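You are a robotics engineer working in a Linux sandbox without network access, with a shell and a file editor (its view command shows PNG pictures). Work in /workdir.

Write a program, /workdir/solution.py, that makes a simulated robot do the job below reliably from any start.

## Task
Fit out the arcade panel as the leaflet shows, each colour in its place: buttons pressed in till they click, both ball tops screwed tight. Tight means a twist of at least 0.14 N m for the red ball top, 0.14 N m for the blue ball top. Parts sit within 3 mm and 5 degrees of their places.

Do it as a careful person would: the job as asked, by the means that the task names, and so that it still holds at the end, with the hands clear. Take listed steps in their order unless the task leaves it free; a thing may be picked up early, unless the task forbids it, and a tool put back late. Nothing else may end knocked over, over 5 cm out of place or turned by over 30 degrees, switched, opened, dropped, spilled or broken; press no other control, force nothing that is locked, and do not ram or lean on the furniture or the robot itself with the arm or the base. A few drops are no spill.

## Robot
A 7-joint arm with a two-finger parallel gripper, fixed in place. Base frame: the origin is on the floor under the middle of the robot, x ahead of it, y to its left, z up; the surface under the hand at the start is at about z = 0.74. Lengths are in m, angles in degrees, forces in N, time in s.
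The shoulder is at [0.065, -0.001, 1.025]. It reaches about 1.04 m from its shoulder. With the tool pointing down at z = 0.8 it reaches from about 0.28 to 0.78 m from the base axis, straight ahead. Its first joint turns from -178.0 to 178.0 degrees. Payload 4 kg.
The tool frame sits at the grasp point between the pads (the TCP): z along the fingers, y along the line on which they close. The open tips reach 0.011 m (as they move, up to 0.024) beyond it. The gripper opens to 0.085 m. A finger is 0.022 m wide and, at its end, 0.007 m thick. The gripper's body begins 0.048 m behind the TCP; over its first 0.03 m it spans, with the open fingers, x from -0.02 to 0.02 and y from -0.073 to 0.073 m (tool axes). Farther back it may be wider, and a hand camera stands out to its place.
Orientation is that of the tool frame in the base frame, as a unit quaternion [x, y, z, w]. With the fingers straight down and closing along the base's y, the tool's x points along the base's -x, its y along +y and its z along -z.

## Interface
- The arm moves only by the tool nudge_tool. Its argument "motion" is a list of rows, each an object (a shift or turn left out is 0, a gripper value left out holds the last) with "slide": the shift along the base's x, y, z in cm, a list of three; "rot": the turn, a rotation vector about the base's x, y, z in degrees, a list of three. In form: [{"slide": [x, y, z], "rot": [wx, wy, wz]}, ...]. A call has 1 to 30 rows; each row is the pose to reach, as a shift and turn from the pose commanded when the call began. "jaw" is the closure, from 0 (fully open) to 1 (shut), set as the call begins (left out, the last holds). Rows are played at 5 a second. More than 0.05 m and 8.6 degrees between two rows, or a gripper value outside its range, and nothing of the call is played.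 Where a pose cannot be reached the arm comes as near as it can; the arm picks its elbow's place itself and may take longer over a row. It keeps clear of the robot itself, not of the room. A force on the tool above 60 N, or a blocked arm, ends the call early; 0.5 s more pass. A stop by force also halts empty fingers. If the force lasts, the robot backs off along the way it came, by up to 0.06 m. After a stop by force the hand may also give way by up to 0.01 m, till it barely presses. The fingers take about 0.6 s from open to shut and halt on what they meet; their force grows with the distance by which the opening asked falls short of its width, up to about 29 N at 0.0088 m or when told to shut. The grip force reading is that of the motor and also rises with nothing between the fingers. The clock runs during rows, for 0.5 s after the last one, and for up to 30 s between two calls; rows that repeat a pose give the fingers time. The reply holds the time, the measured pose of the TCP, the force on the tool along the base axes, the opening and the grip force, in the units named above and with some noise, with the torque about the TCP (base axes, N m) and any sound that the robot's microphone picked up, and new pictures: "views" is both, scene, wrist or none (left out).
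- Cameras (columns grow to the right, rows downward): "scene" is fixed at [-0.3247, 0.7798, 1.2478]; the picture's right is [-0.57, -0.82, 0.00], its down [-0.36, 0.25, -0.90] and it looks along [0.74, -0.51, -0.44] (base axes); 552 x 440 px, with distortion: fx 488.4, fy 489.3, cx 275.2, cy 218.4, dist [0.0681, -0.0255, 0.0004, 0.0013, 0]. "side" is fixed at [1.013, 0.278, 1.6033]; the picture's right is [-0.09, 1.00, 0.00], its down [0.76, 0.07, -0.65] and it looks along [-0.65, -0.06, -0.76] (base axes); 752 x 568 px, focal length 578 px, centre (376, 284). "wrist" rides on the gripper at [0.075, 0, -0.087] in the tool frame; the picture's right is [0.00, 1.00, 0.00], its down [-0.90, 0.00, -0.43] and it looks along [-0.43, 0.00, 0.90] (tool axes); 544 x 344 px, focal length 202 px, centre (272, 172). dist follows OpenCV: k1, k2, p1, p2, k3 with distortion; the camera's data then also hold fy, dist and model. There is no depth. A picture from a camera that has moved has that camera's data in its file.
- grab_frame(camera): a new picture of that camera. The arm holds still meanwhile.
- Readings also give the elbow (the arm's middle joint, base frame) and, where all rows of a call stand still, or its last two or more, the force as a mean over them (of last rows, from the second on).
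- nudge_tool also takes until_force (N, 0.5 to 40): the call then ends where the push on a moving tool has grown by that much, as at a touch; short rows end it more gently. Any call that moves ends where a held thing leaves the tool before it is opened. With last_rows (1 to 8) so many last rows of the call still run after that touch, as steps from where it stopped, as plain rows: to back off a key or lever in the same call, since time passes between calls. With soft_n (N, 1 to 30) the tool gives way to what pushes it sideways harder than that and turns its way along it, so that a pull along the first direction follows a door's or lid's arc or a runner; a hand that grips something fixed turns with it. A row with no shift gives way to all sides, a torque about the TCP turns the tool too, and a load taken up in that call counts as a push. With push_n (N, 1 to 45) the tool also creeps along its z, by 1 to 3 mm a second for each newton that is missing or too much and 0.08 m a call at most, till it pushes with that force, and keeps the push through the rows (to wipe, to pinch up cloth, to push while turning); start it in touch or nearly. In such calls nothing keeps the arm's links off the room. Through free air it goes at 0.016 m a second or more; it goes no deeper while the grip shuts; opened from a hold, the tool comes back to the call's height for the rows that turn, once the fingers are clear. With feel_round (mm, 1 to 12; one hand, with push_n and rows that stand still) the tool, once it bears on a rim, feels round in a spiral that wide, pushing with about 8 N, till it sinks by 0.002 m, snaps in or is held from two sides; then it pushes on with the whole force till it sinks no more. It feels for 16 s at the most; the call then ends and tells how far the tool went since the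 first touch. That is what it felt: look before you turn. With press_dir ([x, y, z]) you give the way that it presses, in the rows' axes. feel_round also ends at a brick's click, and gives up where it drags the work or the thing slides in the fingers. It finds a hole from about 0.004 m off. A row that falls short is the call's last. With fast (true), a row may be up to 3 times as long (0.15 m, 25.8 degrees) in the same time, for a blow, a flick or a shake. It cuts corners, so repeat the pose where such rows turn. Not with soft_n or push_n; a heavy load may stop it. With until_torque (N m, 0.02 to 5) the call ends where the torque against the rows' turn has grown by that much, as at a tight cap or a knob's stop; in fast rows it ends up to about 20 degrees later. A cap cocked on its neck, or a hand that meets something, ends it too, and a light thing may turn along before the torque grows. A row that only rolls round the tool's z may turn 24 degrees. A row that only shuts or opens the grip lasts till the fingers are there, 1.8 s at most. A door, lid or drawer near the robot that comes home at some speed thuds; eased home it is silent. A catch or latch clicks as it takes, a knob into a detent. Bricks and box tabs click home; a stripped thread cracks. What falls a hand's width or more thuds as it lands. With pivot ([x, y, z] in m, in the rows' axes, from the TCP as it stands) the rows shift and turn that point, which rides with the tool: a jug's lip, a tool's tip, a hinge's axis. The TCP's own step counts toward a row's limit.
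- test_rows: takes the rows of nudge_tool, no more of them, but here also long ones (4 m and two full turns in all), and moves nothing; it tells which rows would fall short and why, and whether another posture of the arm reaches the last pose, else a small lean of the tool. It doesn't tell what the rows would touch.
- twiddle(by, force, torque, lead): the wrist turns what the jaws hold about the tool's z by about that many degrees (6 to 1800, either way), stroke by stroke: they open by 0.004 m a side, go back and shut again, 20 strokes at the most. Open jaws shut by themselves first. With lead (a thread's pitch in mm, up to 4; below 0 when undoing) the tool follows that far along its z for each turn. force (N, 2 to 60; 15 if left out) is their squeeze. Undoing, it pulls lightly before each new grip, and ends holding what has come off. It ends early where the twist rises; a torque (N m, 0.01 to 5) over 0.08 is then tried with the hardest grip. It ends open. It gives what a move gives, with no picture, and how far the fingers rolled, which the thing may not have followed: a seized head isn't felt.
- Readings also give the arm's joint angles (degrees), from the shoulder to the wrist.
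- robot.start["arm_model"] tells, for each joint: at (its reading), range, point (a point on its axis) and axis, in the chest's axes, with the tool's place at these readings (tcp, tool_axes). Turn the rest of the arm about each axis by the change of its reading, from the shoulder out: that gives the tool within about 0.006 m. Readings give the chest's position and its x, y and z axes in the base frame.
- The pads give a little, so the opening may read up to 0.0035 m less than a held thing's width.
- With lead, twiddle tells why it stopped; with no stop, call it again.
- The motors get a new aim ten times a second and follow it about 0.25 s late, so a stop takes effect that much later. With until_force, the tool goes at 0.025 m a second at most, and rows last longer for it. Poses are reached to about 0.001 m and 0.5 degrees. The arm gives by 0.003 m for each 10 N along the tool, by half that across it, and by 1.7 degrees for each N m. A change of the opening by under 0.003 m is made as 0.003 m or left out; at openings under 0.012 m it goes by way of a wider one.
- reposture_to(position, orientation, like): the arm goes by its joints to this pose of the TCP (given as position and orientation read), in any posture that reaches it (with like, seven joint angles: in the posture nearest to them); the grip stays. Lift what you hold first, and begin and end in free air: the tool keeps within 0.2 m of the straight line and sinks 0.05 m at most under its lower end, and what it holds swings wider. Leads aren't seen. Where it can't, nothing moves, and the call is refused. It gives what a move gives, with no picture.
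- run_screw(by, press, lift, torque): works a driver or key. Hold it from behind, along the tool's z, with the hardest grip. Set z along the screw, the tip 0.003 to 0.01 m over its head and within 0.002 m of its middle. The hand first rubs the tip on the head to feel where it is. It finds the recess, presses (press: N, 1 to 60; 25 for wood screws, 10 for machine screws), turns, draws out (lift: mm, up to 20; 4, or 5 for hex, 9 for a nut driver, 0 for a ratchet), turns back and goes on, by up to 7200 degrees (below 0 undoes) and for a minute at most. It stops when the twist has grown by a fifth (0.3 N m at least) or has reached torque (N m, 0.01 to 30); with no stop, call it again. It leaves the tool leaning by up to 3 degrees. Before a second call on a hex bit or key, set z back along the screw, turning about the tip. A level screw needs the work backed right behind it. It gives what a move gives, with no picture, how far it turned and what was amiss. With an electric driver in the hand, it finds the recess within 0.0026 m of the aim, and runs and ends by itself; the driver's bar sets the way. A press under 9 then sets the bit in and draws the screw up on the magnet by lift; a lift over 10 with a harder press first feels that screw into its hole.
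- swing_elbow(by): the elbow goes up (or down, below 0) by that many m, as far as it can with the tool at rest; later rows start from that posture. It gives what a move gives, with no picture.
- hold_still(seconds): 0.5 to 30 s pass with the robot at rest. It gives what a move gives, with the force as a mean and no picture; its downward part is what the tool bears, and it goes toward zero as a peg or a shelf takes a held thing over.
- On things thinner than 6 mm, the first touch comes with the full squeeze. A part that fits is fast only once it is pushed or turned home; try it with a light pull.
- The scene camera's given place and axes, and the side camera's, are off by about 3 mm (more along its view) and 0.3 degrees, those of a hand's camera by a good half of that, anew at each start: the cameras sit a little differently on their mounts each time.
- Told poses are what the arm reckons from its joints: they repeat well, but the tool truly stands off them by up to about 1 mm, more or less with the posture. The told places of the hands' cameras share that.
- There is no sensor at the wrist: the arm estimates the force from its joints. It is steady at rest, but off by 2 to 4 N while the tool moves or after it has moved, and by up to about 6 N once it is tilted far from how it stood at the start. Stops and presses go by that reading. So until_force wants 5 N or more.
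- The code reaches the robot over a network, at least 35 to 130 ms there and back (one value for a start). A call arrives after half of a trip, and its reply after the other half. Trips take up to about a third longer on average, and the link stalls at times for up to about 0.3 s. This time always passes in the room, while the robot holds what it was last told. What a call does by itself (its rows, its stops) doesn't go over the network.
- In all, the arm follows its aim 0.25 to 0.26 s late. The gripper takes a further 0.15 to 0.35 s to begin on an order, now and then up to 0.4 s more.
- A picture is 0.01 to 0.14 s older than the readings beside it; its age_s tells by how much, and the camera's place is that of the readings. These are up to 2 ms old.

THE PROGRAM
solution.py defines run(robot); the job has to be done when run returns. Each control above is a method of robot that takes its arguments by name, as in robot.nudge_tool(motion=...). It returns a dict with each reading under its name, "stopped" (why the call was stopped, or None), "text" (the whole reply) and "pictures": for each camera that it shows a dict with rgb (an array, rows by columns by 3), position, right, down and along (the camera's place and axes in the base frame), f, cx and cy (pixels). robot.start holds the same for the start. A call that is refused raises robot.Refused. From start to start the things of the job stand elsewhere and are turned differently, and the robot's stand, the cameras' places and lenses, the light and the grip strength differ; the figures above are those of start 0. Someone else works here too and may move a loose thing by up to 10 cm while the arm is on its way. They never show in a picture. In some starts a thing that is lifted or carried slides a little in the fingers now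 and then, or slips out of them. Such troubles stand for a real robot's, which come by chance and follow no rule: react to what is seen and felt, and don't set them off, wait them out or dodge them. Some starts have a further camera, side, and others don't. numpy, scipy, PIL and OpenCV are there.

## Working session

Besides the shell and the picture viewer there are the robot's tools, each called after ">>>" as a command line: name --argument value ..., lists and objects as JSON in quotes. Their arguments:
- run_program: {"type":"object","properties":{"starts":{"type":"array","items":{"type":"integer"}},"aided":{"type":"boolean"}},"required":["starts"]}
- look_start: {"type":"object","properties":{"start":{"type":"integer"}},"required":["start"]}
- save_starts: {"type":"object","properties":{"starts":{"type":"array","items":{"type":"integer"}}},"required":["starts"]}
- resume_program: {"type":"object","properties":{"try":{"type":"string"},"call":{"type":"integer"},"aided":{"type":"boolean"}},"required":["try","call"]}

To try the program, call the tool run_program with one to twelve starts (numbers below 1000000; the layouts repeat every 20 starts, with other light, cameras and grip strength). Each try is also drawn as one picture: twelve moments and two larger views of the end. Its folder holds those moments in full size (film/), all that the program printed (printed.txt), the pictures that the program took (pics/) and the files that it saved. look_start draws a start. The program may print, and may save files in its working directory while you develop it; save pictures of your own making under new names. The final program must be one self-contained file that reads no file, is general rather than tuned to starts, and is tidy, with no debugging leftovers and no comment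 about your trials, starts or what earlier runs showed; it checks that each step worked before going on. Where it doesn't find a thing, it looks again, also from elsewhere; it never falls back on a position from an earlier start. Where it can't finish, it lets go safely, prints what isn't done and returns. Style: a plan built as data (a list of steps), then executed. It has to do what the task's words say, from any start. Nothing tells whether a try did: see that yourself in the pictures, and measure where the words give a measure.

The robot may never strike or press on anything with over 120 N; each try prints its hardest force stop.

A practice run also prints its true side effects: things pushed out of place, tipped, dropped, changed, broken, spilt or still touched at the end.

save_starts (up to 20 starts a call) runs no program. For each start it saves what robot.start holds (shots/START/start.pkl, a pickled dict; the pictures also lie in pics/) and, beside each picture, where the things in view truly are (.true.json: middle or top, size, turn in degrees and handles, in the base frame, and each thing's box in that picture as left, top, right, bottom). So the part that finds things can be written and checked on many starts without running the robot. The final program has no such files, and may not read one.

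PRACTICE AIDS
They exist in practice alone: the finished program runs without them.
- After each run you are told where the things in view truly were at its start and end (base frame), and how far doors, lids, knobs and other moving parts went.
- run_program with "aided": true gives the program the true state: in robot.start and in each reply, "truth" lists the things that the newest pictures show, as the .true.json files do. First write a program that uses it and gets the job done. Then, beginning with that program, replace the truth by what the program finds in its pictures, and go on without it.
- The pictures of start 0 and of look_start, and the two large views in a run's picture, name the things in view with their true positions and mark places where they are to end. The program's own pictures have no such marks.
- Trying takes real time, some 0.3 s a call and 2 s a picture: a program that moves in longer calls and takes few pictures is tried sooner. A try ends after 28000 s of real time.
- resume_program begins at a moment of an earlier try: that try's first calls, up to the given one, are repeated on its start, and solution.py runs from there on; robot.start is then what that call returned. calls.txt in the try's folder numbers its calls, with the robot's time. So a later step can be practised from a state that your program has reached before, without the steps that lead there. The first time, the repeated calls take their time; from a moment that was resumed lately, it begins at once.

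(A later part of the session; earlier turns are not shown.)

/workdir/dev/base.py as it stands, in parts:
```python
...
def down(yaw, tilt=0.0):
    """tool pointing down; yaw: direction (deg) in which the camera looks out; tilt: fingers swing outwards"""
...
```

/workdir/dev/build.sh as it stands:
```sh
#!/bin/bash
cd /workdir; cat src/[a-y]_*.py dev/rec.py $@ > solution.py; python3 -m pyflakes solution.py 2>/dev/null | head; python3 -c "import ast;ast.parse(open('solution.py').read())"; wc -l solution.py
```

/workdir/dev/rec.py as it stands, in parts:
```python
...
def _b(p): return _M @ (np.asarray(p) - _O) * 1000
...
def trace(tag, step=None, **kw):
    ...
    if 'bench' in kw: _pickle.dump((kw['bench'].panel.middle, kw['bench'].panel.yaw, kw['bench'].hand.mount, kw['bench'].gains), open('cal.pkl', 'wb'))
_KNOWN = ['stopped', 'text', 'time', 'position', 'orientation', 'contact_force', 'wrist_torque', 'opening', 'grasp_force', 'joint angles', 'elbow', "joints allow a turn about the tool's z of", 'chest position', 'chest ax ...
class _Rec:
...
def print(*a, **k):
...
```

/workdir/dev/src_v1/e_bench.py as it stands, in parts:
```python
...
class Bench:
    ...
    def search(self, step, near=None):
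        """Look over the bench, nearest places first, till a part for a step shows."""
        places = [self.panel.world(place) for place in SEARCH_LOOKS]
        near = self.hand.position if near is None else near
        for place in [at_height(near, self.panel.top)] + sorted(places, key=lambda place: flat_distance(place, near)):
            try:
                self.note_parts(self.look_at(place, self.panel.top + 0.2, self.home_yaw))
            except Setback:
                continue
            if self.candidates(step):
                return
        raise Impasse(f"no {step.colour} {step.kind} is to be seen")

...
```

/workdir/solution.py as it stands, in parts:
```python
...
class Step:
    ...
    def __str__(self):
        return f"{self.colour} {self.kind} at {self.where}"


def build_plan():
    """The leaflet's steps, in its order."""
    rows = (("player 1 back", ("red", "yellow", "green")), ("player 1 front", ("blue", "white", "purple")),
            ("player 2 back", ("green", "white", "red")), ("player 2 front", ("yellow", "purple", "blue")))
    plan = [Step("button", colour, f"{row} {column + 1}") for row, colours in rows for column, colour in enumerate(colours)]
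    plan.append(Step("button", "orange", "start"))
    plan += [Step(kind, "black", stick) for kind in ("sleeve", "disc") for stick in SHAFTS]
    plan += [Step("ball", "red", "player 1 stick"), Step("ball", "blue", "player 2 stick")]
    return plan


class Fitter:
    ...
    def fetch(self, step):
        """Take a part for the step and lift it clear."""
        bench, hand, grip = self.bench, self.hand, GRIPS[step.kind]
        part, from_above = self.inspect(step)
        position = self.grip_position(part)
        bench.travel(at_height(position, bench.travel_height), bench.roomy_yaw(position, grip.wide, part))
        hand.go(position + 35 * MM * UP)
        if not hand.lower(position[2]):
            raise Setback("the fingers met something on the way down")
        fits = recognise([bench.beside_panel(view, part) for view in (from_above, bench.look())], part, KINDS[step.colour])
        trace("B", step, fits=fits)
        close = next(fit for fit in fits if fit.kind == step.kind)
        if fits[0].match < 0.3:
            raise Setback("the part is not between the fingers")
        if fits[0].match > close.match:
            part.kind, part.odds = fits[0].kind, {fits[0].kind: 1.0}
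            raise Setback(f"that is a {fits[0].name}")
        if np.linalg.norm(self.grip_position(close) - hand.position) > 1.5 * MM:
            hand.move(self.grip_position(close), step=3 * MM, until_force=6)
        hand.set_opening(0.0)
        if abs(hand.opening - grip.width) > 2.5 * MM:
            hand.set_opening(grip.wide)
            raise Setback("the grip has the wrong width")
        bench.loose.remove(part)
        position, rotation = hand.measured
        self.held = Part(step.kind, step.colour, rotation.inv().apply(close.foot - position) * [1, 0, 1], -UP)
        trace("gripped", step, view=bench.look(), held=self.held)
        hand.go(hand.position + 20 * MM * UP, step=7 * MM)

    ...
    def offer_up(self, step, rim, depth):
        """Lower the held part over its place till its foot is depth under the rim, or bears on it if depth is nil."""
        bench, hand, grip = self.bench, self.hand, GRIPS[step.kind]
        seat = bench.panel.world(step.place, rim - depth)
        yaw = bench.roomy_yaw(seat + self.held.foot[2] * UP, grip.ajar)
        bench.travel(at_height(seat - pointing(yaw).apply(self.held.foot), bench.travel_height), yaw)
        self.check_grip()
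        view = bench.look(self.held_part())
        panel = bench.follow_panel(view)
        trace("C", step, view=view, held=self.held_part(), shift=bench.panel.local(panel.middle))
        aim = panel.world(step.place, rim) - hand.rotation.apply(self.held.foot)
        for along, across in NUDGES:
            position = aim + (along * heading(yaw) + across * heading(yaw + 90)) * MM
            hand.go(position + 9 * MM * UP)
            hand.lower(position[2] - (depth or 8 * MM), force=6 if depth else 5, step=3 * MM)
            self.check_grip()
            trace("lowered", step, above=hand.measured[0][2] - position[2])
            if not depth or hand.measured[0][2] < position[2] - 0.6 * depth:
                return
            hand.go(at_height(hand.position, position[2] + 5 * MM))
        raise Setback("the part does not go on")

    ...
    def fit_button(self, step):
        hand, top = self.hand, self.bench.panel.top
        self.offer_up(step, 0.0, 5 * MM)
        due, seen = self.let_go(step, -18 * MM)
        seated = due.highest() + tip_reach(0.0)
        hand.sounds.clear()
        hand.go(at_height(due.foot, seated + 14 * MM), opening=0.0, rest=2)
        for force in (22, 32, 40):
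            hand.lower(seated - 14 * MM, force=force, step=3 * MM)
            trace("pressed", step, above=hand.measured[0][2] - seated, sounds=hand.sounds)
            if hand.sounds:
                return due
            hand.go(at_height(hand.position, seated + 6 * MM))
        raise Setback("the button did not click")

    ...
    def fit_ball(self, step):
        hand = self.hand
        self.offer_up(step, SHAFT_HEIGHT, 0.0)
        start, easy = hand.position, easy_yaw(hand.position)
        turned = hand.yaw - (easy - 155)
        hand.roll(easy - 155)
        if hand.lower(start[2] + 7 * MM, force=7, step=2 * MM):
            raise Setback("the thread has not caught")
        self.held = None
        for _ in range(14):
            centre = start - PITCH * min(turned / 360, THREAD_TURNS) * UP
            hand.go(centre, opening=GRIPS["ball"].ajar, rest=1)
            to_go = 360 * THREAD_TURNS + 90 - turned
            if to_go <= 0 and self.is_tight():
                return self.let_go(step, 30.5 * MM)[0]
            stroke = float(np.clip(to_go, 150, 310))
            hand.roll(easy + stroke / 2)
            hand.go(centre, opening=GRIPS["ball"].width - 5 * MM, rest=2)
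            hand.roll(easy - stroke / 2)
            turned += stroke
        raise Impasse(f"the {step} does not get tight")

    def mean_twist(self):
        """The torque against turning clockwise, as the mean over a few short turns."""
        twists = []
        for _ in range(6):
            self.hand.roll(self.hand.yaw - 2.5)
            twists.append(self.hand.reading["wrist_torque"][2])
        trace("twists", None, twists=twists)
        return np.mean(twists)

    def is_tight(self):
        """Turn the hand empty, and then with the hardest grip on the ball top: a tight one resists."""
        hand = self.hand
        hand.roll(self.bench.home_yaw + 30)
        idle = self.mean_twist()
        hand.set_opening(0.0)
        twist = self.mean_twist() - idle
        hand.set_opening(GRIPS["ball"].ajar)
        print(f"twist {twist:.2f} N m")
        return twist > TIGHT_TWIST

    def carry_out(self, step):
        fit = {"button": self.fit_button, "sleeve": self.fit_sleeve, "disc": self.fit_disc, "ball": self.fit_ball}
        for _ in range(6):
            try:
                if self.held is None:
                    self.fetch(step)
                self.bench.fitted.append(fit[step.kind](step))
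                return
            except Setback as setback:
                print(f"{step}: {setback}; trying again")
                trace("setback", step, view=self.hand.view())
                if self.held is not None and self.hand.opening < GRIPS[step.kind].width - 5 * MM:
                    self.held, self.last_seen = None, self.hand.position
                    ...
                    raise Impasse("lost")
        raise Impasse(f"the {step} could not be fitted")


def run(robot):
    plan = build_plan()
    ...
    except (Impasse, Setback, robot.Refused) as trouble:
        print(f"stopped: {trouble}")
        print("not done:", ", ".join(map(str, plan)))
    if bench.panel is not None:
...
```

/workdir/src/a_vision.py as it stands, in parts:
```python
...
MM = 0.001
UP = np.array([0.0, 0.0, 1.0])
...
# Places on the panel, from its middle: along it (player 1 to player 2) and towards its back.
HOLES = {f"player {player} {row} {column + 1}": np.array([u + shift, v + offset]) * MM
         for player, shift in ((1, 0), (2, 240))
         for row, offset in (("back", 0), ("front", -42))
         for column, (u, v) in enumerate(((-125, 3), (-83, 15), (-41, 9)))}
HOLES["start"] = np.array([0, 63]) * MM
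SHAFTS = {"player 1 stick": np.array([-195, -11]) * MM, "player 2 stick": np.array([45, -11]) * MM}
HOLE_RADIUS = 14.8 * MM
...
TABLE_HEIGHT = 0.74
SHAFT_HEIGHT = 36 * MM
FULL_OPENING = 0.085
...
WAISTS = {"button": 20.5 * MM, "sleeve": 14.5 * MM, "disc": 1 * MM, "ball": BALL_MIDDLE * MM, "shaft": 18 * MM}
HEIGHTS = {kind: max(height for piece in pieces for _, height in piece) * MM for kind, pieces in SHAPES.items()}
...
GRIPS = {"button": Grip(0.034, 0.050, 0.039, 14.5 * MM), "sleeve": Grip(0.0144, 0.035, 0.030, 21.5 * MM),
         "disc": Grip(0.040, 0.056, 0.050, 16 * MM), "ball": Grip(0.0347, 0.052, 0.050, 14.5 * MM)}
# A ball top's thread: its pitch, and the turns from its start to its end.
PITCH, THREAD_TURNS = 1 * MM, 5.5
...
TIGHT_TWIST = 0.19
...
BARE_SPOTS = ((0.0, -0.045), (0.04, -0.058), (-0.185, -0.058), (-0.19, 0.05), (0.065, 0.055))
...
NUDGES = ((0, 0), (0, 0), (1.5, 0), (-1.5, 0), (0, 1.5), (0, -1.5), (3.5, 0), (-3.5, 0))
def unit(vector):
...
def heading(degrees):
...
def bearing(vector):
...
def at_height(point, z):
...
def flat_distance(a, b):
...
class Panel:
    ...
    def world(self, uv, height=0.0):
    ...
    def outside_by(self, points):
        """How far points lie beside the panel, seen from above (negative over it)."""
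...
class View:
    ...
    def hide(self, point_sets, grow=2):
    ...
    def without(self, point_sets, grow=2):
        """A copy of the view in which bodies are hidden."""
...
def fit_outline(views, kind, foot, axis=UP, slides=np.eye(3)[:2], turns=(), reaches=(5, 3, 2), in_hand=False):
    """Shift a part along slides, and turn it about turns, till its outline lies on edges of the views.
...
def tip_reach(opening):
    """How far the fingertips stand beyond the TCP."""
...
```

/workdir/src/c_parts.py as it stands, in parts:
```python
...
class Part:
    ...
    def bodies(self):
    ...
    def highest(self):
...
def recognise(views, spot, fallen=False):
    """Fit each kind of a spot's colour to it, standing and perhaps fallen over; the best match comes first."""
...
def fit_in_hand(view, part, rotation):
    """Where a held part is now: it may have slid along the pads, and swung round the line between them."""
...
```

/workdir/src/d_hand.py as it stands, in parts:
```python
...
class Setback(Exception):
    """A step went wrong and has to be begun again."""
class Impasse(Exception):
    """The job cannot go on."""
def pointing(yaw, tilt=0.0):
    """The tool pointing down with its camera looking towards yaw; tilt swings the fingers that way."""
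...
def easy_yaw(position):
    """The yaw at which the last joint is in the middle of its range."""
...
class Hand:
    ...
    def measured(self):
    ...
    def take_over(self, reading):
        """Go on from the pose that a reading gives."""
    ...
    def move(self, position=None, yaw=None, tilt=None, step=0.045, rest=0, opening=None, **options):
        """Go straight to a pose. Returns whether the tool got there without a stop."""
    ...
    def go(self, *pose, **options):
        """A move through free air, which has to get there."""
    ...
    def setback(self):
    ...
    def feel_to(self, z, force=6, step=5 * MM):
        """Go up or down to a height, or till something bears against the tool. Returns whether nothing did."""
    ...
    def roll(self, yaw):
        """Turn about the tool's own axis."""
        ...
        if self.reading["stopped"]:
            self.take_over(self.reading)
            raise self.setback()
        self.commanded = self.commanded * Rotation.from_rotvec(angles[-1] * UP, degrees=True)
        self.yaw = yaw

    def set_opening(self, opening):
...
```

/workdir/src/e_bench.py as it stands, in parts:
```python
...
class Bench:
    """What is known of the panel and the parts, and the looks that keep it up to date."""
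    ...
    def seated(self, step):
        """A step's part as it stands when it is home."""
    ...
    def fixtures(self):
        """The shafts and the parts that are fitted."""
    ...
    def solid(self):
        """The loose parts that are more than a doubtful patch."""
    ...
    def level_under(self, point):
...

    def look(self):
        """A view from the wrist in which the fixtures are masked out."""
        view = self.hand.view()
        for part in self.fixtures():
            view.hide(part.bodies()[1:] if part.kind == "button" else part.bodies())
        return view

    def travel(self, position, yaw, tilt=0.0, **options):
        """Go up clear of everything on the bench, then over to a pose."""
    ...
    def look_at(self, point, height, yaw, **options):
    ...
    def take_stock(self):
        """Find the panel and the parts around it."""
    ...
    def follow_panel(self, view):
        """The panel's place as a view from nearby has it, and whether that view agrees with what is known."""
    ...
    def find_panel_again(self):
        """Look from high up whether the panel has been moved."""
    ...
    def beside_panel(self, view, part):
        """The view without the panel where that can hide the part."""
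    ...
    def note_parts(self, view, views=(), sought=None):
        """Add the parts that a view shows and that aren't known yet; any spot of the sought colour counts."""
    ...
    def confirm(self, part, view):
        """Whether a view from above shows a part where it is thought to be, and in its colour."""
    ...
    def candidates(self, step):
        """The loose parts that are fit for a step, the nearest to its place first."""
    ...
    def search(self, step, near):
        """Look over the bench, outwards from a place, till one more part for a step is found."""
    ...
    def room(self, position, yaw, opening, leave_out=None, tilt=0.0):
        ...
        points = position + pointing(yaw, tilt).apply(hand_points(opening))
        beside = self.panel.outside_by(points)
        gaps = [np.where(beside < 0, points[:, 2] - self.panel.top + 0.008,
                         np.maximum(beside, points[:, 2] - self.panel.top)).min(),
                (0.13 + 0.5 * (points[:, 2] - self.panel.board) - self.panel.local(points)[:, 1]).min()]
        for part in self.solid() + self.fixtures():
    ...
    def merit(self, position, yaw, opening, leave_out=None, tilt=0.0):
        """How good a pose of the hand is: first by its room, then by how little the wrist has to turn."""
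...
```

```bash
cd /workdir && python3 - <<'EOF'
def sub(path, old, new, count=1):
    s = open(path).read()
    assert old in s, (path, old)
    open(path, 'w').write(s.replace(old, new, count))
sub('src/e_bench.py', '''        beside = self.panel.outside_by(points)
        gaps = [np.where(beside < 0, points[:, 2] - self.panel.top + 0.008,
                         np.maximum(beside, points[:, 2] - self.panel.top)).min(),
''', '''        top = self.panel.top - (10 * MM if self.panel.outside_by(position) < 0 else 0)
        gaps = [np.maximum(self.panel.outside_by(points), points[:, 2] - top).min(),
''')
sub('src/a_vision.py', '''# A ball top's thread''', '''# The most that the hand is tilted to put a part in, and the tilt with which it stands a fallen one up.
MOST_TILT, RIGHTING_TILT = 20, -68
# A ball top's thread''')
sub('dev/rec.py', '''{k: round(float(v), 2) for k, v in x.odds.items()} or \'\'''', '''"sure" if x.sure else ""''')
EOF
cat > src/f_job.py <<'EOF'


# ---------------------------------------------------------------- the steps

@dataclass
class Step:
    kind: str
    colour: str
    where: str

    @property
    def place(self):
        return {**HOLES, **SHAFTS}[self.where]

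    def __str__(self):
        return f"{self.colour} {self.kind} at {self.where}"


def build_plan():
    """The leaflet's steps, in its order."""
    rows = (("player 1 back", ("red", "yellow", "green")), ("player 1 front", ("blue", "white", "purple")),
            ("player 2 back", ("green", "white", "red")), ("player 2 front", ("yellow", "purple", "blue")))
    plan = [Step("button", colour, f"{row} {column + 1}") for row, colours in rows for column, colour in enumerate(colours)]
    plan.append(Step("button", "orange", "start"))
    plan += [Step(kind, "black", stick) for kind in ("sleeve", "disc") for stick in SHAFTS]
    plan += [Step("ball", "red", "player 1 stick"), Step("ball", "blue", "player 2 stick")]
    return plan


@dataclass
class Grasp:
    """A way to take a part: the hand's turn, its shift along the pads, the width that it meets, and a drawback."""
    yaw: float
    tilt: float
    shift: float
    width: float
    drawback: float

    def position(self, part):
        depth = GRIPS[part.kind].depth - (0 if part.upright else 3 * MM)
        return part.waist - pointing(self.yaw, self.tilt).apply([self.shift, 0, depth])

    def wide(self, part):
        """The opening to come with."""
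        return max(GRIPS[part.kind].wide, self.width + 16 * MM)


def grasps(part, yaws):
    """The ways to take a part. One that has fallen over is best taken with its head towards the camera."""
    width = GRIPS[part.kind].width
    if part.upright:
        ways = [(yaw, 0, width, 0) for yaw in yaws]
    elif part.axis[2] < -0.9:
        ways = [(yaw, tilt, width, drawback) for yaw in yaws for tilt, drawback in ((15, 0), (0, 1))]
    else:
        ends = (180, 0) if part.kind == "sleeve" else (180,)
        ways = [(end, tilt, width, drawback) for end in ends for tilt, drawback in ((15, 0), (0, 1))] + [(0, 0, width, 5)]
        ways += [(side, 0, HEIGHTS[part.kind], 5) for side in (90, -90) if abs(part.axis[2]) < 0.3]
        ways = [(bearing(part.axis) + turn + lap, *rest) for turn, *rest in ways for lap in (-720, -360, 0, 360)]
    return [Grasp(yaw, tilt, shift * MM, width, (drawback + abs(shift) / 4) * MM)
            for yaw, tilt, width, drawback in ways for shift in (0, 5, -5)]


class Carrier:
    """Takes parts up and sets them down. held is the part in the fingers, in the tool's axes."""

    def __init__(self, bench):
        self.bench, self.hand = bench, bench.hand
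        self.held = None
        self.missing_at = None

    @property
    def swing(self):
        """By how much the held part's head is swung from the palm towards the camera."""
        return (np.degrees(np.arctan2(self.held.axis[0], -self.held.axis[2])) + 135) % 360 - 135

    def held_part(self):
        position, rotation = self.hand.measured
        return replace(self.held, foot=position + rotation.apply(self.held.foot), axis=rotation.apply(self.held.axis))

    def in_tool_axes(self, part):
        position, rotation = self.hand.measured
        return replace(part, foot=rotation.inv().apply(part.foot - position), axis=rotation.inv().apply(part.axis))

    def miss(self, place, why):
        """The Setback for a part that is to be looked for anew."""
        self.held, self.missing_at = None, place
        return Setback(why)

    def check_grip(self):
        if abs(self.hand.opening - GRIPS[self.held.kind].width) > 3 * MM:
            raise Setback("the part has slipped")

    def choose_grasp(self, part):
        return max(grasps(part, self.bench.yaws()), key=lambda grasp: self.bench.merit(
            grasp.position(part), grasp.yaw, grasp.wide(part), part, grasp.tilt) - grasp.drawback)

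    def locate(self, step):
        """Find a part for the step and look at it from above. Returns it with that view."""
        bench = self.bench
        if self.missing_at is not None or not bench.candidates(step):
            bench.search(step, self.hand.position if self.missing_at is None else self.missing_at)
            self.missing_at = None
        if not bench.candidates(step):
            raise Impasse(f"no {step.colour} {step.kind} is to be seen")
        part = bench.candidates(step)[0]
        grasp = self.choose_grasp(part)
        view = bench.look_at(part.waist, bench.travel_height, grasp.yaw, opening=grasp.wide(part))
        if not bench.confirm(part, view):
            bench.loose.remove(part)
            raise self.miss(part.waist, "the part is no longer where it was")
        bench.note_parts(view)
        return part, view

    def reach_for(self, part, grasp):
        """Lower the open fingers round a part; to the surface, if it lies that low. Returns whether they met that."""
        bench, hand = self.bench, self.hand
        position, wide = grasp.position(part), grasp.wide(part)
        bench.travel(at_height(position, bench.travel_height), grasp.yaw, grasp.tilt, opening=wide)
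        hand.go(position + 35 * MM * UP, rest=1)
        low = position[2] - tip_reach(grasp.width) < bench.level_under(position)
        if hand.feel_to(position[2] - (5 * MM if low else 0)):
            return False
        if hand.height - tip_reach(wide) > part.waist[2] + 1 * MM:
            bench.loose.remove(part)
            raise self.miss(part.waist, "the fingers met something on the way down")
        hand.go(at_height(hand.position, hand.height + tip_reach(grasp.width) - tip_reach(wide)))
        return True

    def fetch(self, step):
        """Take a part for the step and lift it clear."""
        bench, hand = self.bench, self.hand
        part, from_above = self.locate(step)
        grasp = self.choose_grasp(part)
        trace("grasp", step, grasp=grasp)
        grounded = self.reach_for(part, grasp)
        bench.loose.remove(part)
        views = [bench.beside_panel(view, part) for view in (from_above, bench.look())]
        foot, axis, shares = fit_outline(views, part.kind, part.foot, part.axis, np.eye(3), (), (5, 3, 2, 2), part.upright)
        rivals = [fit.match for fit in recognise(views, part) if fit.kind != part.kind]
        trace("B", step, part=replace(part, foot=foot, match=shares[1]), rivals=rivals)
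        if shares[1] < 0.25 or np.linalg.norm(foot - part.foot) > 6 * MM or max(rivals + [0]) > shares.mean():
            raise self.miss(part.waist, "the part is not between the fingers")
        part = replace(part, foot=foot)
        position = at_height(grasp.position(part), hand.position[2]) if grounded else grasp.position(part)
        if np.linalg.norm(position - hand.position) > 1.5 * MM:
            hand.move(position, step=3 * MM, until_force=6)
        hand.set_opening(0.0)
        if abs(hand.opening - grasp.width) > 3 * MM:
            hand.set_opening(grasp.wide(part))
            raise self.miss(part.waist, "the grip has the wrong width")
        self.held = self.in_tool_axes(part)
        if abs(self.held.axis[1]) < 0.7:
            self.held.foot[1], self.held.axis = 0.0, unit(self.held.axis * [1, 0, 1])
        hand.go(hand.position + 20 * MM * UP, step=7 * MM)

    def see_held(self, view):
        """Note how the part lies in the fingers; changes within the picture's error don't count."""
        fit = self.in_tool_axes(fit_in_hand(view, self.held_part(), self.hand.measured[1]))
        trace("C", None, view=view, held=self.held, fit=fit)
        if fit.match > 0.3:
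            shift, error = fit.waist - self.held.waist, np.array([0.8, 0, 2]) * MM
            waist = self.held.waist + shift * np.clip(np.abs(shift) / (error + 1e-9) - 1, 0, 1)
            axis = fit.axis if fit.axis @ self.held.axis < np.cos(np.radians(3)) else self.held.axis
            self.held = replace(self.held, foot=waist - axis * WAISTS[fit.kind], axis=axis)

    def set_down(self):
        """Put the held part on a bare spot of the panel, as nearly upright as the hand can be tilted."""
        bench, hand, held = self.bench, self.hand, self.held
        can_right = abs(held.axis[1]) < 0.7 and self.swing > -MOST_TILT - 10
        tilt = max(-self.swing, RIGHTING_TILT) if can_right else 0.0
        poses = []
        for spot in bench.panel.world(BARE_SPOTS):
            yaws = easy_yaw(spot) + np.array([-105, -90, -75, 75, 90, 105]) if tilt < -30 else bench.yaws()
            gap = min(flat_distance(spot, part.waist) for part in bench.solid() + bench.fixtures()) - 0.04
            for yaw in yaws:
                rotation = pointing(yaw, tilt)
                drop = replace(held, foot=rotation.apply(held.foot), axis=rotation.apply(held.axis)).lowest()
                position = at_height(spot - rotation.apply(held.waist), spot[2] - drop)
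                poses.append((min(gap, bench.merit(position, yaw, 0.05, tilt=tilt)), position, yaw))
        _, position, yaw = max(poses, key=lambda pose: pose[0])
        trace("set down", None, held=held, tilt=tilt, yaw=yaw, merit=_)
        bench.travel(at_height(position, bench.travel_height + 0.02), yaw, tilt)
        hand.go(position + 14 * MM * UP, rest=1)
        hand.feel_to(position[2] - 8 * MM, step=2 * MM)
        part = self.held_part()
        hand.set_opening(hand.opening + 12 * MM)
        self.held, self.missing_at = None, part.middle
        bench.loose.append(replace(part, sure=False))
        hand.go(hand.position + 30 * MM * UP, step=10 * MM)

    def empty_hand(self):
        """Set down what is held, or note where it was lost."""
        if self.held is not None:
            self.hand.move(rest=3)
            if self.hand.opening < 4 * MM:
                raise self.miss(self.hand.position, "the part has dropped")
            self.set_down()


class Fitter(Carrier):
    """Carries out steps. placed tells that the step's part is in its place, though perhaps not yet home."""

    placed = False

    def hover(self, step, height):
        """Hold the part upright over its place. Returns where the TCP is when the part's foot is at a height there."""
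        bench, hand = self.bench, self.hand
        for first_look in (True, False):
            lowest = bench.panel.world(step.place, 0.03 if step.kind != "ball" else 0.06)
            yaw = max(bench.yaws(), key=lambda yaw: bench.merit(lowest, yaw, GRIPS[step.kind].ajar))
            bench.travel(at_height(lowest - pointing(yaw).apply(self.held.foot), bench.travel_height), yaw)
            self.check_grip()
            view = hand.view()
            self.see_held(view)
            panel, agrees = bench.follow_panel(bench.masked(view).without(self.held_part().bodies()))
            if agrees or not first_look:
                break
            bench.find_panel_again()
        if abs(self.swing) > MOST_TILT:
            raise Setback("the part lies askew in the fingers")
        hand.go(tilt=-self.swing) if abs(self.swing) > 1.5 else None
        return panel.world(step.place, height) - hand.rotation.apply(self.held.foot)

    def tries(self, step, rim):
        """Bring the part just over a rim, again and again and a little aside. Yields where the TCP is as they meet."""
        hand = self.hand
        for number, (along, across) in enumerate(NUDGES):
            if number % 4 < 2:
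                aim = self.hover(step, rim)
            position = aim + (along * heading(hand.yaw) + across * heading(hand.yaw + 90)) * MM
            hand.go(position + 9 * MM * UP, rest=1)
            yield position
            hand.go(at_height(hand.position, position[2] + 9 * MM))
        raise Setback("the part does not go on")

    def over_tips(self):
        """How far the fingertips stand beyond the held part's foot."""
        return tip_reach(self.hand.opening) - self.held.foot[2] + 11 * MM * abs(np.sin(np.radians(self.hand.tilt)))

    def let_go(self, step):
        self.hand.set_opening(GRIPS[step.kind].ajar)
        self.held, self.placed = None, True

    def not_in_place(self, step, why):
        self.placed = False
        return self.miss(self.bench.panel.world(step.place), why)

    def insert_button(self, step):
        hand = self.hand
        for position in self.tries(step, 0.0):
            hand.feel_to(position[2] - np.clip(-self.over_tips() - 5 * MM, 5 * MM, 12 * MM), force=12, step=3 * MM)
            self.check_grip()
            trace("lowered", step, above=hand.height - position[2])
            if hand.height < position[2] - 3.5 * MM:
                return self.let_go(step)

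    def press_button(self, step):
        """Press on the button with the shut fingertips till it clicks."""
        hand, button = self.hand, self.bench.seated(step)
        home = button.highest() + tip_reach(0.0)
        hand.go(at_height(hand.position, home + 26 * MM))
        hand.go(at_height(button.foot, home + 24 * MM), tilt=0.0, opening=0.0, rest=3)
        hand.sounds.clear()
        if not hand.feel_to(home + 6 * MM, force=10) and not hand.sounds:
            raise self.not_in_place(step, "the button has not sunk into its hole")
        for force in (22, 32, 40):
            if hand.sounds or (hand.feel_to(home - 10 * MM, force=force, step=3 * MM) and hand.height < home - 4 * MM):
                break
            trace("pressed", step, above=hand.height - home, sounds=hand.sounds)
        if hand.height < home - 4 * MM or not (hand.sounds or hand.height < home + 1 * MM):
            raise self.not_in_place(step, "the button did not click")

    def thread_on(self, step):
        """Put a sleeve or a disc over its shaft and take it down to the panel."""
        hand = self.hand
        for position in self.tries(step, SHAFT_HEIGHT):
            depth = SHAFT_HEIGHT - max(self.over_tips(), 0) - 1.5 * MM
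            hand.feel_to(position[2] - depth, force=12, step=3 * MM)
            self.check_grip()
            trace("lowered", step, above=hand.height - position[2])
            if hand.height < position[2] - 0.7 * depth:
                return self.let_go(step)

    def see_seated(self, step, too_high):
        """Rise, and see whether the part is down in its place rather than too_high above it."""
        hand, part = self.hand, self.bench.seated(step)
        hand.go(at_height(hand.position, part.highest() + 48 * MM), rest=1)
        view = hand.view()
        (foot, _, down), (_, _, up) = (fit_outline([view], step.kind, part.foot + lift * UP, slides=[UP], reaches=(3, 2))
                                       for lift in (0, too_high))
        trace("D", step, view=view, off=foot - part.foot, down=down[0], up=up[0])
        return down[0] > max(up[0], 0.12) and abs(foot[2] - part.foot[2]) < 4 * MM

    def check_threaded(self, step):
        hand = self.hand
        for turn in (0, 45, -45):
            if turn:
                self.bench.travel(at_height(hand.position, self.bench.travel_height), self.bench.home_yaw + turn)
            if self.see_seated(step, 29 * MM):
                return
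        raise self.not_in_place(step, "the part is not down on the panel")

    def start_thread(self, step):
        """Set the ball top on its shaft and turn it till it resists a light pull."""
        hand = self.hand
        if abs(self.held.waist[0]) > 2.5 * MM:
            raise Setback("the ball top is off the middle of the fingers")
        for position in self.tries(step, SHAFT_HEIGHT):
            yaw = hand.yaw
            hand.feel_to(position[2] - 8 * MM, force=5, step=3 * MM)
            self.check_grip()
            touch = hand.height
            trace("lowered", step, above=touch - position[2])
            hand.go(at_height(hand.position, touch - 1.5 * MM))
            hand.roll(easy_yaw(position) - 155)
            if not hand.feel_to(touch + 7 * MM, force=7, step=2 * MM):
                self.turned = yaw - hand.yaw
                return self.let_go(step)
            hand.roll(yaw)

    def tighten(self, step):
        """Screw the ball top down, stroke by stroke with a light grip, till it is tight."""
        hand, grip, ball = self.hand, GRIPS["ball"], self.bench.seated(step)
        easy = easy_yaw(ball.foot)
        for _ in range(14):
            to_go = 360 * THREAD_TURNS - self.turned
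            centre = ball.waist + (grip.depth + PITCH * max(to_go, 0) / 360) * UP
            hand.go(opening=grip.ajar)
            hand.go(centre, rest=1)
            if to_go <= -90 and self.is_tight():
                if self.see_seated(step, 8 * MM):
                    return
                raise Impasse(f"the {step} is tight, but not down on its shaft")
            stroke = float(np.clip(to_go + 90, 150, 310))
            hand.roll(easy + stroke / 2)
            hand.go(centre, opening=grip.width - 5 * MM, rest=2)
            if hand.opening < grip.width - 3.5 * MM:
                hand.set_opening(grip.ajar)
                raise self.not_in_place(step, "the ball top is not on its shaft")
            hand.roll(easy - stroke / 2)
            self.turned += stroke
        raise Impasse(f"the {step} does not get tight")

    def mean_twist(self):
        """The torque against turning clockwise, as the mean over a few short turns."""
        twists = []
        for _ in range(6):
            self.hand.roll(self.hand.yaw - 2.5)
            twists.append(self.hand.reading["wrist_torque"][2])
        return np.mean(twists)

    def is_tight(self):
        """Turn the hand empty, and then with the hardest grip on the ball top: a tight one resists."""
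        hand = self.hand
        hand.roll(self.bench.home_yaw + 30)
        idle = self.mean_twist()
        hand.set_opening(0.0)
        twist = self.mean_twist() - idle
        hand.set_opening(GRIPS["ball"].ajar)
        print(f"the ball top resists a twist of {twist:.2f} N m")
        return twist > TIGHT_TWIST

    def carry_out(self, step):
        place, finish = {"button": (self.insert_button, self.press_button), "sleeve": (self.thread_on, self.check_threaded),
                         "disc": (self.thread_on, self.check_threaded), "ball": (self.start_thread, self.tighten)}[step.kind]
        self.placed = False
        for _ in range(12):
            try:
                if not self.placed:
                    self.empty_hand()
                    self.fetch(step)
                    if abs(self.swing) > MOST_TILT or abs(self.held.axis[1]) > 0.7:
                        raise Setback("the part has to be stood up first")
                    place(step)
                finish(step)
                self.bench.done.append(step)
                return
            except Setback as setback:
                print(f"{step}: {setback}")
                trace("setback", step, view=self.hand.view())
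        raise Impasse(f"the {step} could not be fitted")

    def withdraw(self):
        """Put down what is held, and take the hand clear."""
        hand = self.hand
        try:
            self.empty_hand()
        except Setback:
            if self.held is not None:
                hand.move(at_height(hand.position, self.bench.panel.board), step=5 * MM, until_force=6)
        if hand.opening > 4 * MM:
            hand.set_opening(min(hand.opening + 10 * MM, FULL_OPENING))
        hand.move(at_height(hand.position, max(hand.height, TABLE_HEIGHT + 0.33)))


def run(robot):
    plan = build_plan()
    bench = Bench(robot)
    fitter = Fitter(bench)
    try:
        bench.take_stock()
        trace("stock", None, bench=bench)
        for step in plan:
            fitter.carry_out(step)
    except (Impasse, robot.Refused) as trouble:
        print(f"stopped: {trouble}")
        print("not done:", ", ".join(str(step) for step in plan if step not in bench.done))
    fitter.withdraw()
EOF
python3 - <<'EOF'
def sub(path, old, new, count=1):
    s = open(path).read()
    assert old in s, (path, old)
    open(path, 'w').write(s.replace(old, new, count))
sub('/workdir/src/e_bench.py', '''    def look(self):
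        """A view from the wrist in which the fixtures are masked out."""
        view = self.hand.view()
        for part in self.fixtures():
            view.hide(part.bodies()[1:] if part.kind == "button" else part.bodies())
        return view
''', '''    def masked(self, view):
        """A view without the fixtures, as far as they stand over the panel."""
        return view.without([body for part in self.fixtures() for body in part.bodies() if body[:, 2].max() > self.panel.top + MM])

    def look(self):
        return self.masked(self.hand.view())
''')
EOF
dev/build.sh
```

```text
1457 solution.py
```

```bash
cd /workdir && python3 - <<'EOF'
def sub(path, old, new, count=1):
    s = open(path).read()
    assert old in s, (path, old)
    open(path, 'w').write(s.replace(old, new, count))
F, D = 'src/f_job.py', 'src/d_hand.py'
sub(F, '''            if hand.sounds or (hand.feel_to(home - 10 * MM, force=force, step=3 * MM) and hand.height < home - 4 * MM):
                break
            trace("pressed", step, above=hand.height - home, sounds=hand.sounds)
''', '''            if not hand.sounds and hand.height > home - 4 * MM:
                hand.feel_to(home - 14 * MM, force=force, step=3 * MM)
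                trace("pressed", step, above=hand.height - home, sounds=hand.sounds)
''')
sub(F, '''        hand.go(tilt=-self.swing) if abs(self.swing) > 1.5 else None
''', '''        if abs(self.swing) > 1.5:
            hand.go(tilt=-self.swing)
''')
sub(F, '''        part = replace(part, foot=foot)
        position =''', '''        part = replace(part, foot=foot)
        if part.kind == "sleeve" and part.axis @ heading(grasp.yaw) > 0.7:
            part = replace(part, foot=foot + part.axis * HEIGHTS["sleeve"], axis=-part.axis)
        position =''')
sub(F, '''        foot, axis, shares = fit_outline(views, part.kind''', '''        foot, _, shares = fit_outline(views, part.kind''')
sub(F, '''        can_right = abs(held.axis[1]) < 0.7 and self.swing > -MOST_TILT - 10
        tilt = max(-self.swing, RIGHTING_TILT) if can_right else 0.0
        poses = []
        for spot in bench.panel.world(BARE_SPOTS):
            yaws = easy_yaw(spot) + np.array([-105, -90, -75, 75, 90, 105]) if tilt < -30 else bench.yaws()
            gap = min(flat_distance(spot, part.waist) for part in bench.solid() + bench.fixtures()) - 0.04
            for yaw in yaws:
''', '''        if abs(held.axis[1]) > 0.7 or self.swing < -MOST_TILT - 10:
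            tilt, turns = 0.0, (-60, -45, 45, 60)
        else:
            tilt = max(-self.swing, RIGHTING_TILT)
            turns = (-105, -90, -75, 75, 90, 105) if tilt < -MOST_TILT else range(-90, 91, 30)
        poses = []
        for spot in bench.panel.world(BARE_SPOTS):
            gap = min(flat_distance(spot, part.waist) for part in bench.solid() + bench.fixtures()) - 0.04
            for yaw in easy_yaw(spot) + np.array(turns):
''')
sub(F, '''            hand.roll(easy - stroke / 2)
            self.turned += stroke
''', '''            hand.roll(easy - stroke / 2)
            self.turned += easy + stroke / 2 - hand.yaw
''')
sub(D, '''            self.take_over(self.reading)
            raise self.setback()
        self.commanded = self.commanded * Rotation.from_rotvec(angles[-1] * UP, degrees=True)
        self.yaw = yaw
''', '''            self.take_over(self.reading)
        else:
            self.commanded = self.commanded * Rotation.from_rotvec(angles[-1] * UP, degrees=True)
            self.yaw = yaw
''')
sub(F, '''    placed = False

    def hover''', '''    def __init__(self, bench):
        super().__init__(bench)
        self.placed = False
        self.turned = 0.0

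    def hover''')
sub(F, '''    """Carries out steps. placed tells that the step's part is in its place, though perhaps not yet home."""''',
       '''    """Carries out steps.

    placed tells that the step's part is in its place, though perhaps not yet home; turned, how far a ball top is on.
    """''')
EOF
cat > dev/x2.py <<'EOF'

# experiment: drop parts on purpose, to practise the recovery
def _truth(bench, word):
    r = bench.robot.grab_frame(camera="scene")
    out = [(t['name'], np.round(_b(t.get('middle', t.get('top'))), 0).tolist(), t.get('size'), t.get('turn')) for t in (r.get('truth') or []) if word in t['name']]
    return out
def _run(robot):
    import os
    rng = np.random.default_rng(int.from_bytes(os.urandom(4), 'little'))
    bench = Bench(robot); fitter = Fitter(bench); hand = bench.hand
    bench.take_stock(); trace("stock", None, bench=bench)
    plan = build_plan()
    steps = [plan[i] for i in sorted(rng.choice(13, 3, replace=False))] + [plan[13], plan[15]]
    fetch = fitter.fetch
    try:
        for step in steps:
            armed = [True]
            def dropping(step):
                fetch(step)
                if armed[0]:
                    armed[0] = False
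                    share = rng.choice([0, rng.uniform(0, 1), rng.uniform(0, 1)])
                    start = hand.position
                    hand.go(at_height(start, bench.travel_height if share else rng.uniform(start[2], bench.travel_height)))
                    goal = at_height(bench.panel.world(step.place), hand.position[2])
                    hand.go(hand.position + share * 0.9 * (goal - hand.position), tilt=rng.uniform(-8, 15))
                    hand.move(hand.position + share * 0.1 * (goal - hand.position), opening=0.05, step=0.012, rest=2)
                    hand.move(opening=0.0, tilt=0.0, rest=3)
                    print('DROP', step, 'at', _b(hand.position), hand.sounds[-1:])
            fitter.fetch = dropping
            try: fitter.carry_out(step)
            except Impasse as e: print('IMPASSE', e); fitter.withdraw(); fitter.missing_at = None
    finally:
        fitter.withdraw()
EOF
dev/build.sh dev/x2.py
```

```text
1502 solution.py
```

>>> run_program --starts '[40,41,42]' --aided true

```text
start 40: the program ran to its end; ended at 627 s after 504 calls; force stops 0; side effects: none; picture: runs/012_start40/film.png
truly, at the start (base frame, m): shaft sleeve middle [0.275, 0.316, 0.778], turned 45.0 degrees; dust disc middle [0.228, 0.362, 0.774], turned 45.0 degrees; shaft sleeve middle [0.401, 0.19, 0.778], turned 45.0 degrees; dust disc middle [0.447, 0.143, 0.774], turned 45.0 degrees; red arcade button middle [0.65, 0.141, 0.771], turned 45.0 degrees; yellow arcade button middle [0.551, 0.042, 0.771], turned 45.0 degrees; green arcade button middle [0.601, -0.008, 0.771], turned 45.0 degrees; blue arcade button middle [0.338, 0.253, 0.771], turned 45.0 degrees; white arcade button middle [0.65, 0.042, 0.771], turned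 45.0 degrees; purple arcade button middle [0.078, 0.516, 0.771], turned 45.0 degrees; green arcade button middle [0.177, 0.615, 0.771], turned 45.0 degrees; white arcade button middle [0.177, 0.516, 0.771], turned 45.0 degrees; red arcade button middle [0.127, 0.565, 0.771], turned 45.0 degrees; yellow arcade button middle [0.127, 0.466, 0.771], turned 45.0 degrees; purple arcade button middle [0.7, 0.091, 0.771], turned 45.0 degrees; blue arcade button middle [0.601, 0.091, 0.771], turned 45.0 degrees
truly, at the end (base frame, m): shaft sleeve middle [0.302, 0.493, 0.842], turned -22.0 degrees; dust disc middle [0.247, 0.4, 0.758], turned 45.0 degrees; shaft sleeve middle [0.401, 0.19, 0.778], turned 45.0 degrees; dust disc middle [0.302, 0.494, 0.828], turned 30.0 degrees; red arcade button middle [0.65, 0.141, 0.771], turned 45.0 degrees; yellow arcade button middle [0.551, 0.042, 0.771], turned 45.0 degrees; green arcade button middle [0.601, -0.008, 0.771], turned 45.0 degrees; blue arcade button middle [0.332, 0.424, 0.823], turned 45.0 degrees; white arcade button middle [0.57, 0.263, 0.823], turned 45.0 degrees; purple arcade button middle [0.396, 0.369, 0.823], turned 33.0 degrees; green arcade button middle [0.177, 0.615, 0.771], turned 45.0 degrees; white arcade button middle [0.177, 0.516, 0.771], turned 45.0 degrees; red arcade button middle [0.127, 0.565, 0.771], turned 45.0 degrees; yellow arcade button middle [0.127, 0.466, 0.771], turned 45.0 degrees; purple arcade button middle [0.7, 0.091, 0.771], turned 45.0 degrees; blue arcade button middle [0.601, 0.091, 0.771], turned 45.0 degrees
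DROP blue button at player 1 front 1 at [  0.3  -0.8 114.2] []
blue button at player 1 front 1: the part has slipped
blue button at player 1 front 1: the part has dropped
DROP purple button at player 1 front 3 at [-359.1    5.1  160.9] ['thud']
purple button at player 1 front 3: the part has slipped
purple button at player 1 front 3: the part has dropped
DROP white button at player 2 back 2 at [201.9 149.3 160.9] ['snap']
white button at player 2 back 2: the part has slipped
white button at player 2 back 2: the part has dropped
white button at player 2 back 2: the part has to be stood up first
white button at player 2 back 2: the part has to be stood up first
DROP black sleeve at player 1 stick at [-160.7   97.3  160.9] ['snap']
black sleeve at player 1 stick: the part has slipped
black sleeve at player 1 stick: the part has dropped
black sleeve at player 1 stick: the part has to be stood up first
black sleeve at player 1 stick: the part has to be stood up first
DROP black disc at player 1 stick at [-166.5   41.   160.9] ['thud']
black disc at player 1 stick: the part has slipped
black disc at player 1 stick: the part has dropped
black disc at player 1 stick: the part is not between the fingers
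wall 801 cpu 68

start 41: the program ran to its end; ended at 479 s after 388 calls; force stops 0; side effects: none; picture: runs/012_start41/film.png
truly, at the start (base frame, m): shaft sleeve middle [0.275, 0.316, 0.778], turned 45.0 degrees; dust disc middle [0.228, 0.362, 0.774], turned 45.0 degrees; shaft sleeve middle [0.401, 0.19, 0.778], turned 45.0 degrees; dust disc middle [0.447, 0.143, 0.774], turned 45.0 degrees; red arcade button middle [0.65, 0.141, 0.771], turned 45.0 degrees; yellow arcade button middle [0.551, 0.042, 0.771], turned 45.0 degrees; green arcade button middle [0.601, -0.008, 0.771], turned 45.0 degrees; blue arcade button middle [0.338, 0.253, 0.771], turned 45.0 degrees; white arcade button middle [0.65, 0.042, 0.771], turned 45.0 degrees; purple arcade button middle [0.078, 0.516, 0.771], turned 45.0 degrees; green arcade button middle [0.177, 0.615, 0.771], turned 45.0 degrees; white arcade button middle [0.177, 0.516, 0.771], turned 45.0 degrees; red arcade button middle [0.127, 0.565, 0.771], turned 45.0 degrees; yellow arcade button middle [0.127, 0.466, 0.771], turned 45.0 degrees; purple arcade button middle [0.7, 0.091, 0.771], turned 45.0 degrees; blue arcade button middle [0.601, 0.091, 0.771], turned 45.0 degrees
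truly, at the end (base frame, m): shaft sleeve middle [0.302, 0.493, 0.842], turned 43.0 degrees; dust disc middle [0.24, 0.392, 0.762], turned 51.0 degrees; shaft sleeve middle [0.401, 0.19, 0.778], turned 45.0 degrees; dust disc middle [0.447, 0.143, 0.774], turned 45.0 degrees; red arcade button middle [0.645, 0.13, 0.771], turned 34.0 degrees; yellow arcade button middle [0.551, 0.042, 0.771], turned 45.0 degrees; green arcade button middle [0.531, 0.284, 0.823], turned 45.0 degrees; blue arcade button middle [0.338, 0.253, 0.771], turned 45.0 degrees; white arcade button middle [0.777, 0.132, 0.773], turned -42.0 degrees; purple arcade button middle [0.078, 0.516, 0.771], turned 45.0 degrees; green arcade button middle [0.177, 0.615, 0.771], turned 45.0 degrees; white arcade button middle [0.169, 0.506, 0.771], turned 40.0 degrees; red arcade button middle [0.095, 0.575, 0.771], turned 71.0 degrees; yellow arcade button middle [0.127, 0.466, 0.771], turned 45.0 degrees; purple arcade button middle [0.7, 0.091, 0.771], turned 45.0 degrees; blue arcade button middle [0.601, 0.091, 0.771], turned 45.0 degrees
DROP green button at player 2 back 1 at [150.8 137.3 162.4] []
green button at player 2 back 1: the part has slipped
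green button at player 2 back 1: the part has dropped
DROP white button at player 2 back 2 at [238.4 133.7 161.4] ['snap']
white button at player 2 back 2: the part has slipped
white button at player 2 back 2: the part has dropped
white button at player 2 back 2: a move ended early (out of reach)
white button at player 2 back 2: a move ended early (out of reach)
white button at player 2 back 2: a move ended early (out of reach)
white button at player 2 back 2: a move ended early (out of reach)
white button at player 2 back 2: a move ended early (out of reach)
white button at player 2 back 2: a move ended early (out of reach)
white button at player 2 back 2: a move ended early (out of reach)
white button at player 2 back 2: a move ended early (out of reach)
white button at player 2 back 2: a move ended early (out of reach)
white button at player 2 back 2: a move ended early (out of reach)
IMPASSE the white button at player 2 back 2 could not be fitted
DROP orange button at start at [-247.5  156.1  161.4] ['snap']
orange button at start: the part has slipped
orange button at start: the part has dropped
DROP black sleeve at player 1 stick at [-176.5  119.9  161.4] ['snap']
black sleeve at player 1 stick: the part has slipped
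black sleeve at player 1 stick: the part has dropped
DROP black disc at player 1 stick at [-161.6   22.9  161.4] ['thud']
black disc at player 1 stick: the part has slipped
black disc at player 1 stick: the part has dropped
black disc at player 1 stick: the part is not between the fingers
black disc at player 1 stick: the part is not between the fingers
black disc at player 1 stick: the part is not between the fingers
black disc at player 1 stick: the part is not between the fingers
black disc at player 1 stick: the part is not between the fingers
black disc at player 1 stick: the part is not between the fingers
black disc at player 1 stick: the part is not between the fingers
black disc at player 1 stick: the part is not between the fingers
black disc at player 1 stick: the part is not between the fingers
black disc at player 1 stick: the part is not between the fingers
IMPASSE the black disc at player 1 stick could not be fitted
wall 616 cpu 59

start 42: the program ran to its end; ended at 501 s after 390 calls; force stops 0; side effects: none; picture: runs/012_start42/film.png
truly, at the start (base frame, m): shaft sleeve middle [0.275, 0.316, 0.778], turned 45.0 degrees; dust disc middle [0.228, 0.362, 0.774], turned 45.0 degrees; shaft sleeve middle [0.401, 0.19, 0.778], turned 45.0 degrees; dust disc middle [0.447, 0.143, 0.774], turned 45.0 degrees; red arcade button middle [0.65, 0.141, 0.771], turned 45.0 degrees; yellow arcade button middle [0.551, 0.042, 0.771], turned 45.0 degrees; green arcade button middle [0.601, -0.008, 0.771], turned 45.0 degrees; blue arcade button middle [0.338, 0.253, 0.771], turned 45.0 degrees; white arcade button middle [0.65, 0.042, 0.771], turned 45.0 degrees; purple arcade button middle [0.078, 0.516, 0.771], turned 45.0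 degrees; green arcade button middle [0.177, 0.615, 0.771], turned 45.0 degrees; white arcade button middle [0.177, 0.516, 0.771], turned 45.0 degrees; red arcade button middle [0.127, 0.565, 0.771], turned 45.0 degrees; yellow arcade button middle [0.127, 0.466, 0.771], turned 45.0 degrees; purple arcade button middle [0.7, 0.091, 0.771], turned 45.0 degrees; blue arcade button middle [0.601, 0.091, 0.771], turned 45.0 degrees
truly, at the end (base frame, m): shaft sleeve middle [0.302, 0.493, 0.842], turned 48.0 degrees; dust disc middle [0.302, 0.494, 0.828], turned 15.0 degrees; shaft sleeve middle [0.401, 0.19, 0.778], turned 45.0 degrees; dust disc middle [0.447, 0.143, 0.774], turned 45.0 degrees; red arcade button middle [0.65, 0.141, 0.771], turned 45.0 degrees; yellow arcade button middle [0.551, 0.042, 0.771], turned 45.0 degrees; green arcade button middle [0.601, -0.008, 0.771], turned 45.0 degrees; blue arcade button middle [0.338, 0.253, 0.771], turned 45.0 degrees; white arcade button middle [0.57, 0.263, 0.823], turned 46.0 degrees; purple arcade button middle [0.396, 0.369, 0.823], turned 4.0 degrees; green arcade button middle [0.175, 0.614, 0.771], turned 42.0 degrees; white arcade button middle [0.37, 0.403, 0.823], turned 11.0 degrees; red arcade button middle [0.156, 0.528, 0.771], turned 45.0 degrees; yellow arcade button middle [0.117, 0.463, 0.771], turned 47.0 degrees; purple arcade button middle [0.7, 0.091, 0.771], turned 45.0 degrees; blue arcade button middle [0.601, 0.091, 0.771], turned 45.0 degrees
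DROP white button at player 1 front 2 at [-293.5   73.2  160.6] ['thud']
white button at player 1 front 2: the part has slipped
white button at player 1 front 2: the part has dropped
white button at player 1 front 2: the part has to be stood up first
white button at player 1 front 2: the part has to be stood up first
DROP purple button at player 1 front 3 at [-265.8   39.6  160.6] ['thud']
purple button at player 1 front 3: the part has slipped
purple button at player 1 front 3: the part has dropped
purple button at player 1 front 3: the part is no longer where it was
purple button at player 1 front 3: the part has to be stood up first
purple button at player 1 front 3: the part has to be stood up first
DROP white button at player 2 back 2 at [370.   71.  150.9] ['thud']
white button at player 2 back 2: the part has slipped
white button at player 2 back 2: the part has dropped
DROP black sleeve at player 1 stick at [-162.3   99.9  160.6] ['snap']
black sleeve at player 1 stick: the part has slipped
black sleeve at player 1 stick: the part has dropped
black sleeve at player 1 stick: the part is no longer where it was
black sleeve at player 1 stick: the part is no longer where it was
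black sleeve at player 1 stick: the part is no longer where it was
DROP black disc at player 1 stick at [-154.9   -0.9   79.8] ['snap']
black disc at player 1 stick: the part has slipped
black disc at player 1 stick: the part has dropped
wall 660 cpu 64
```

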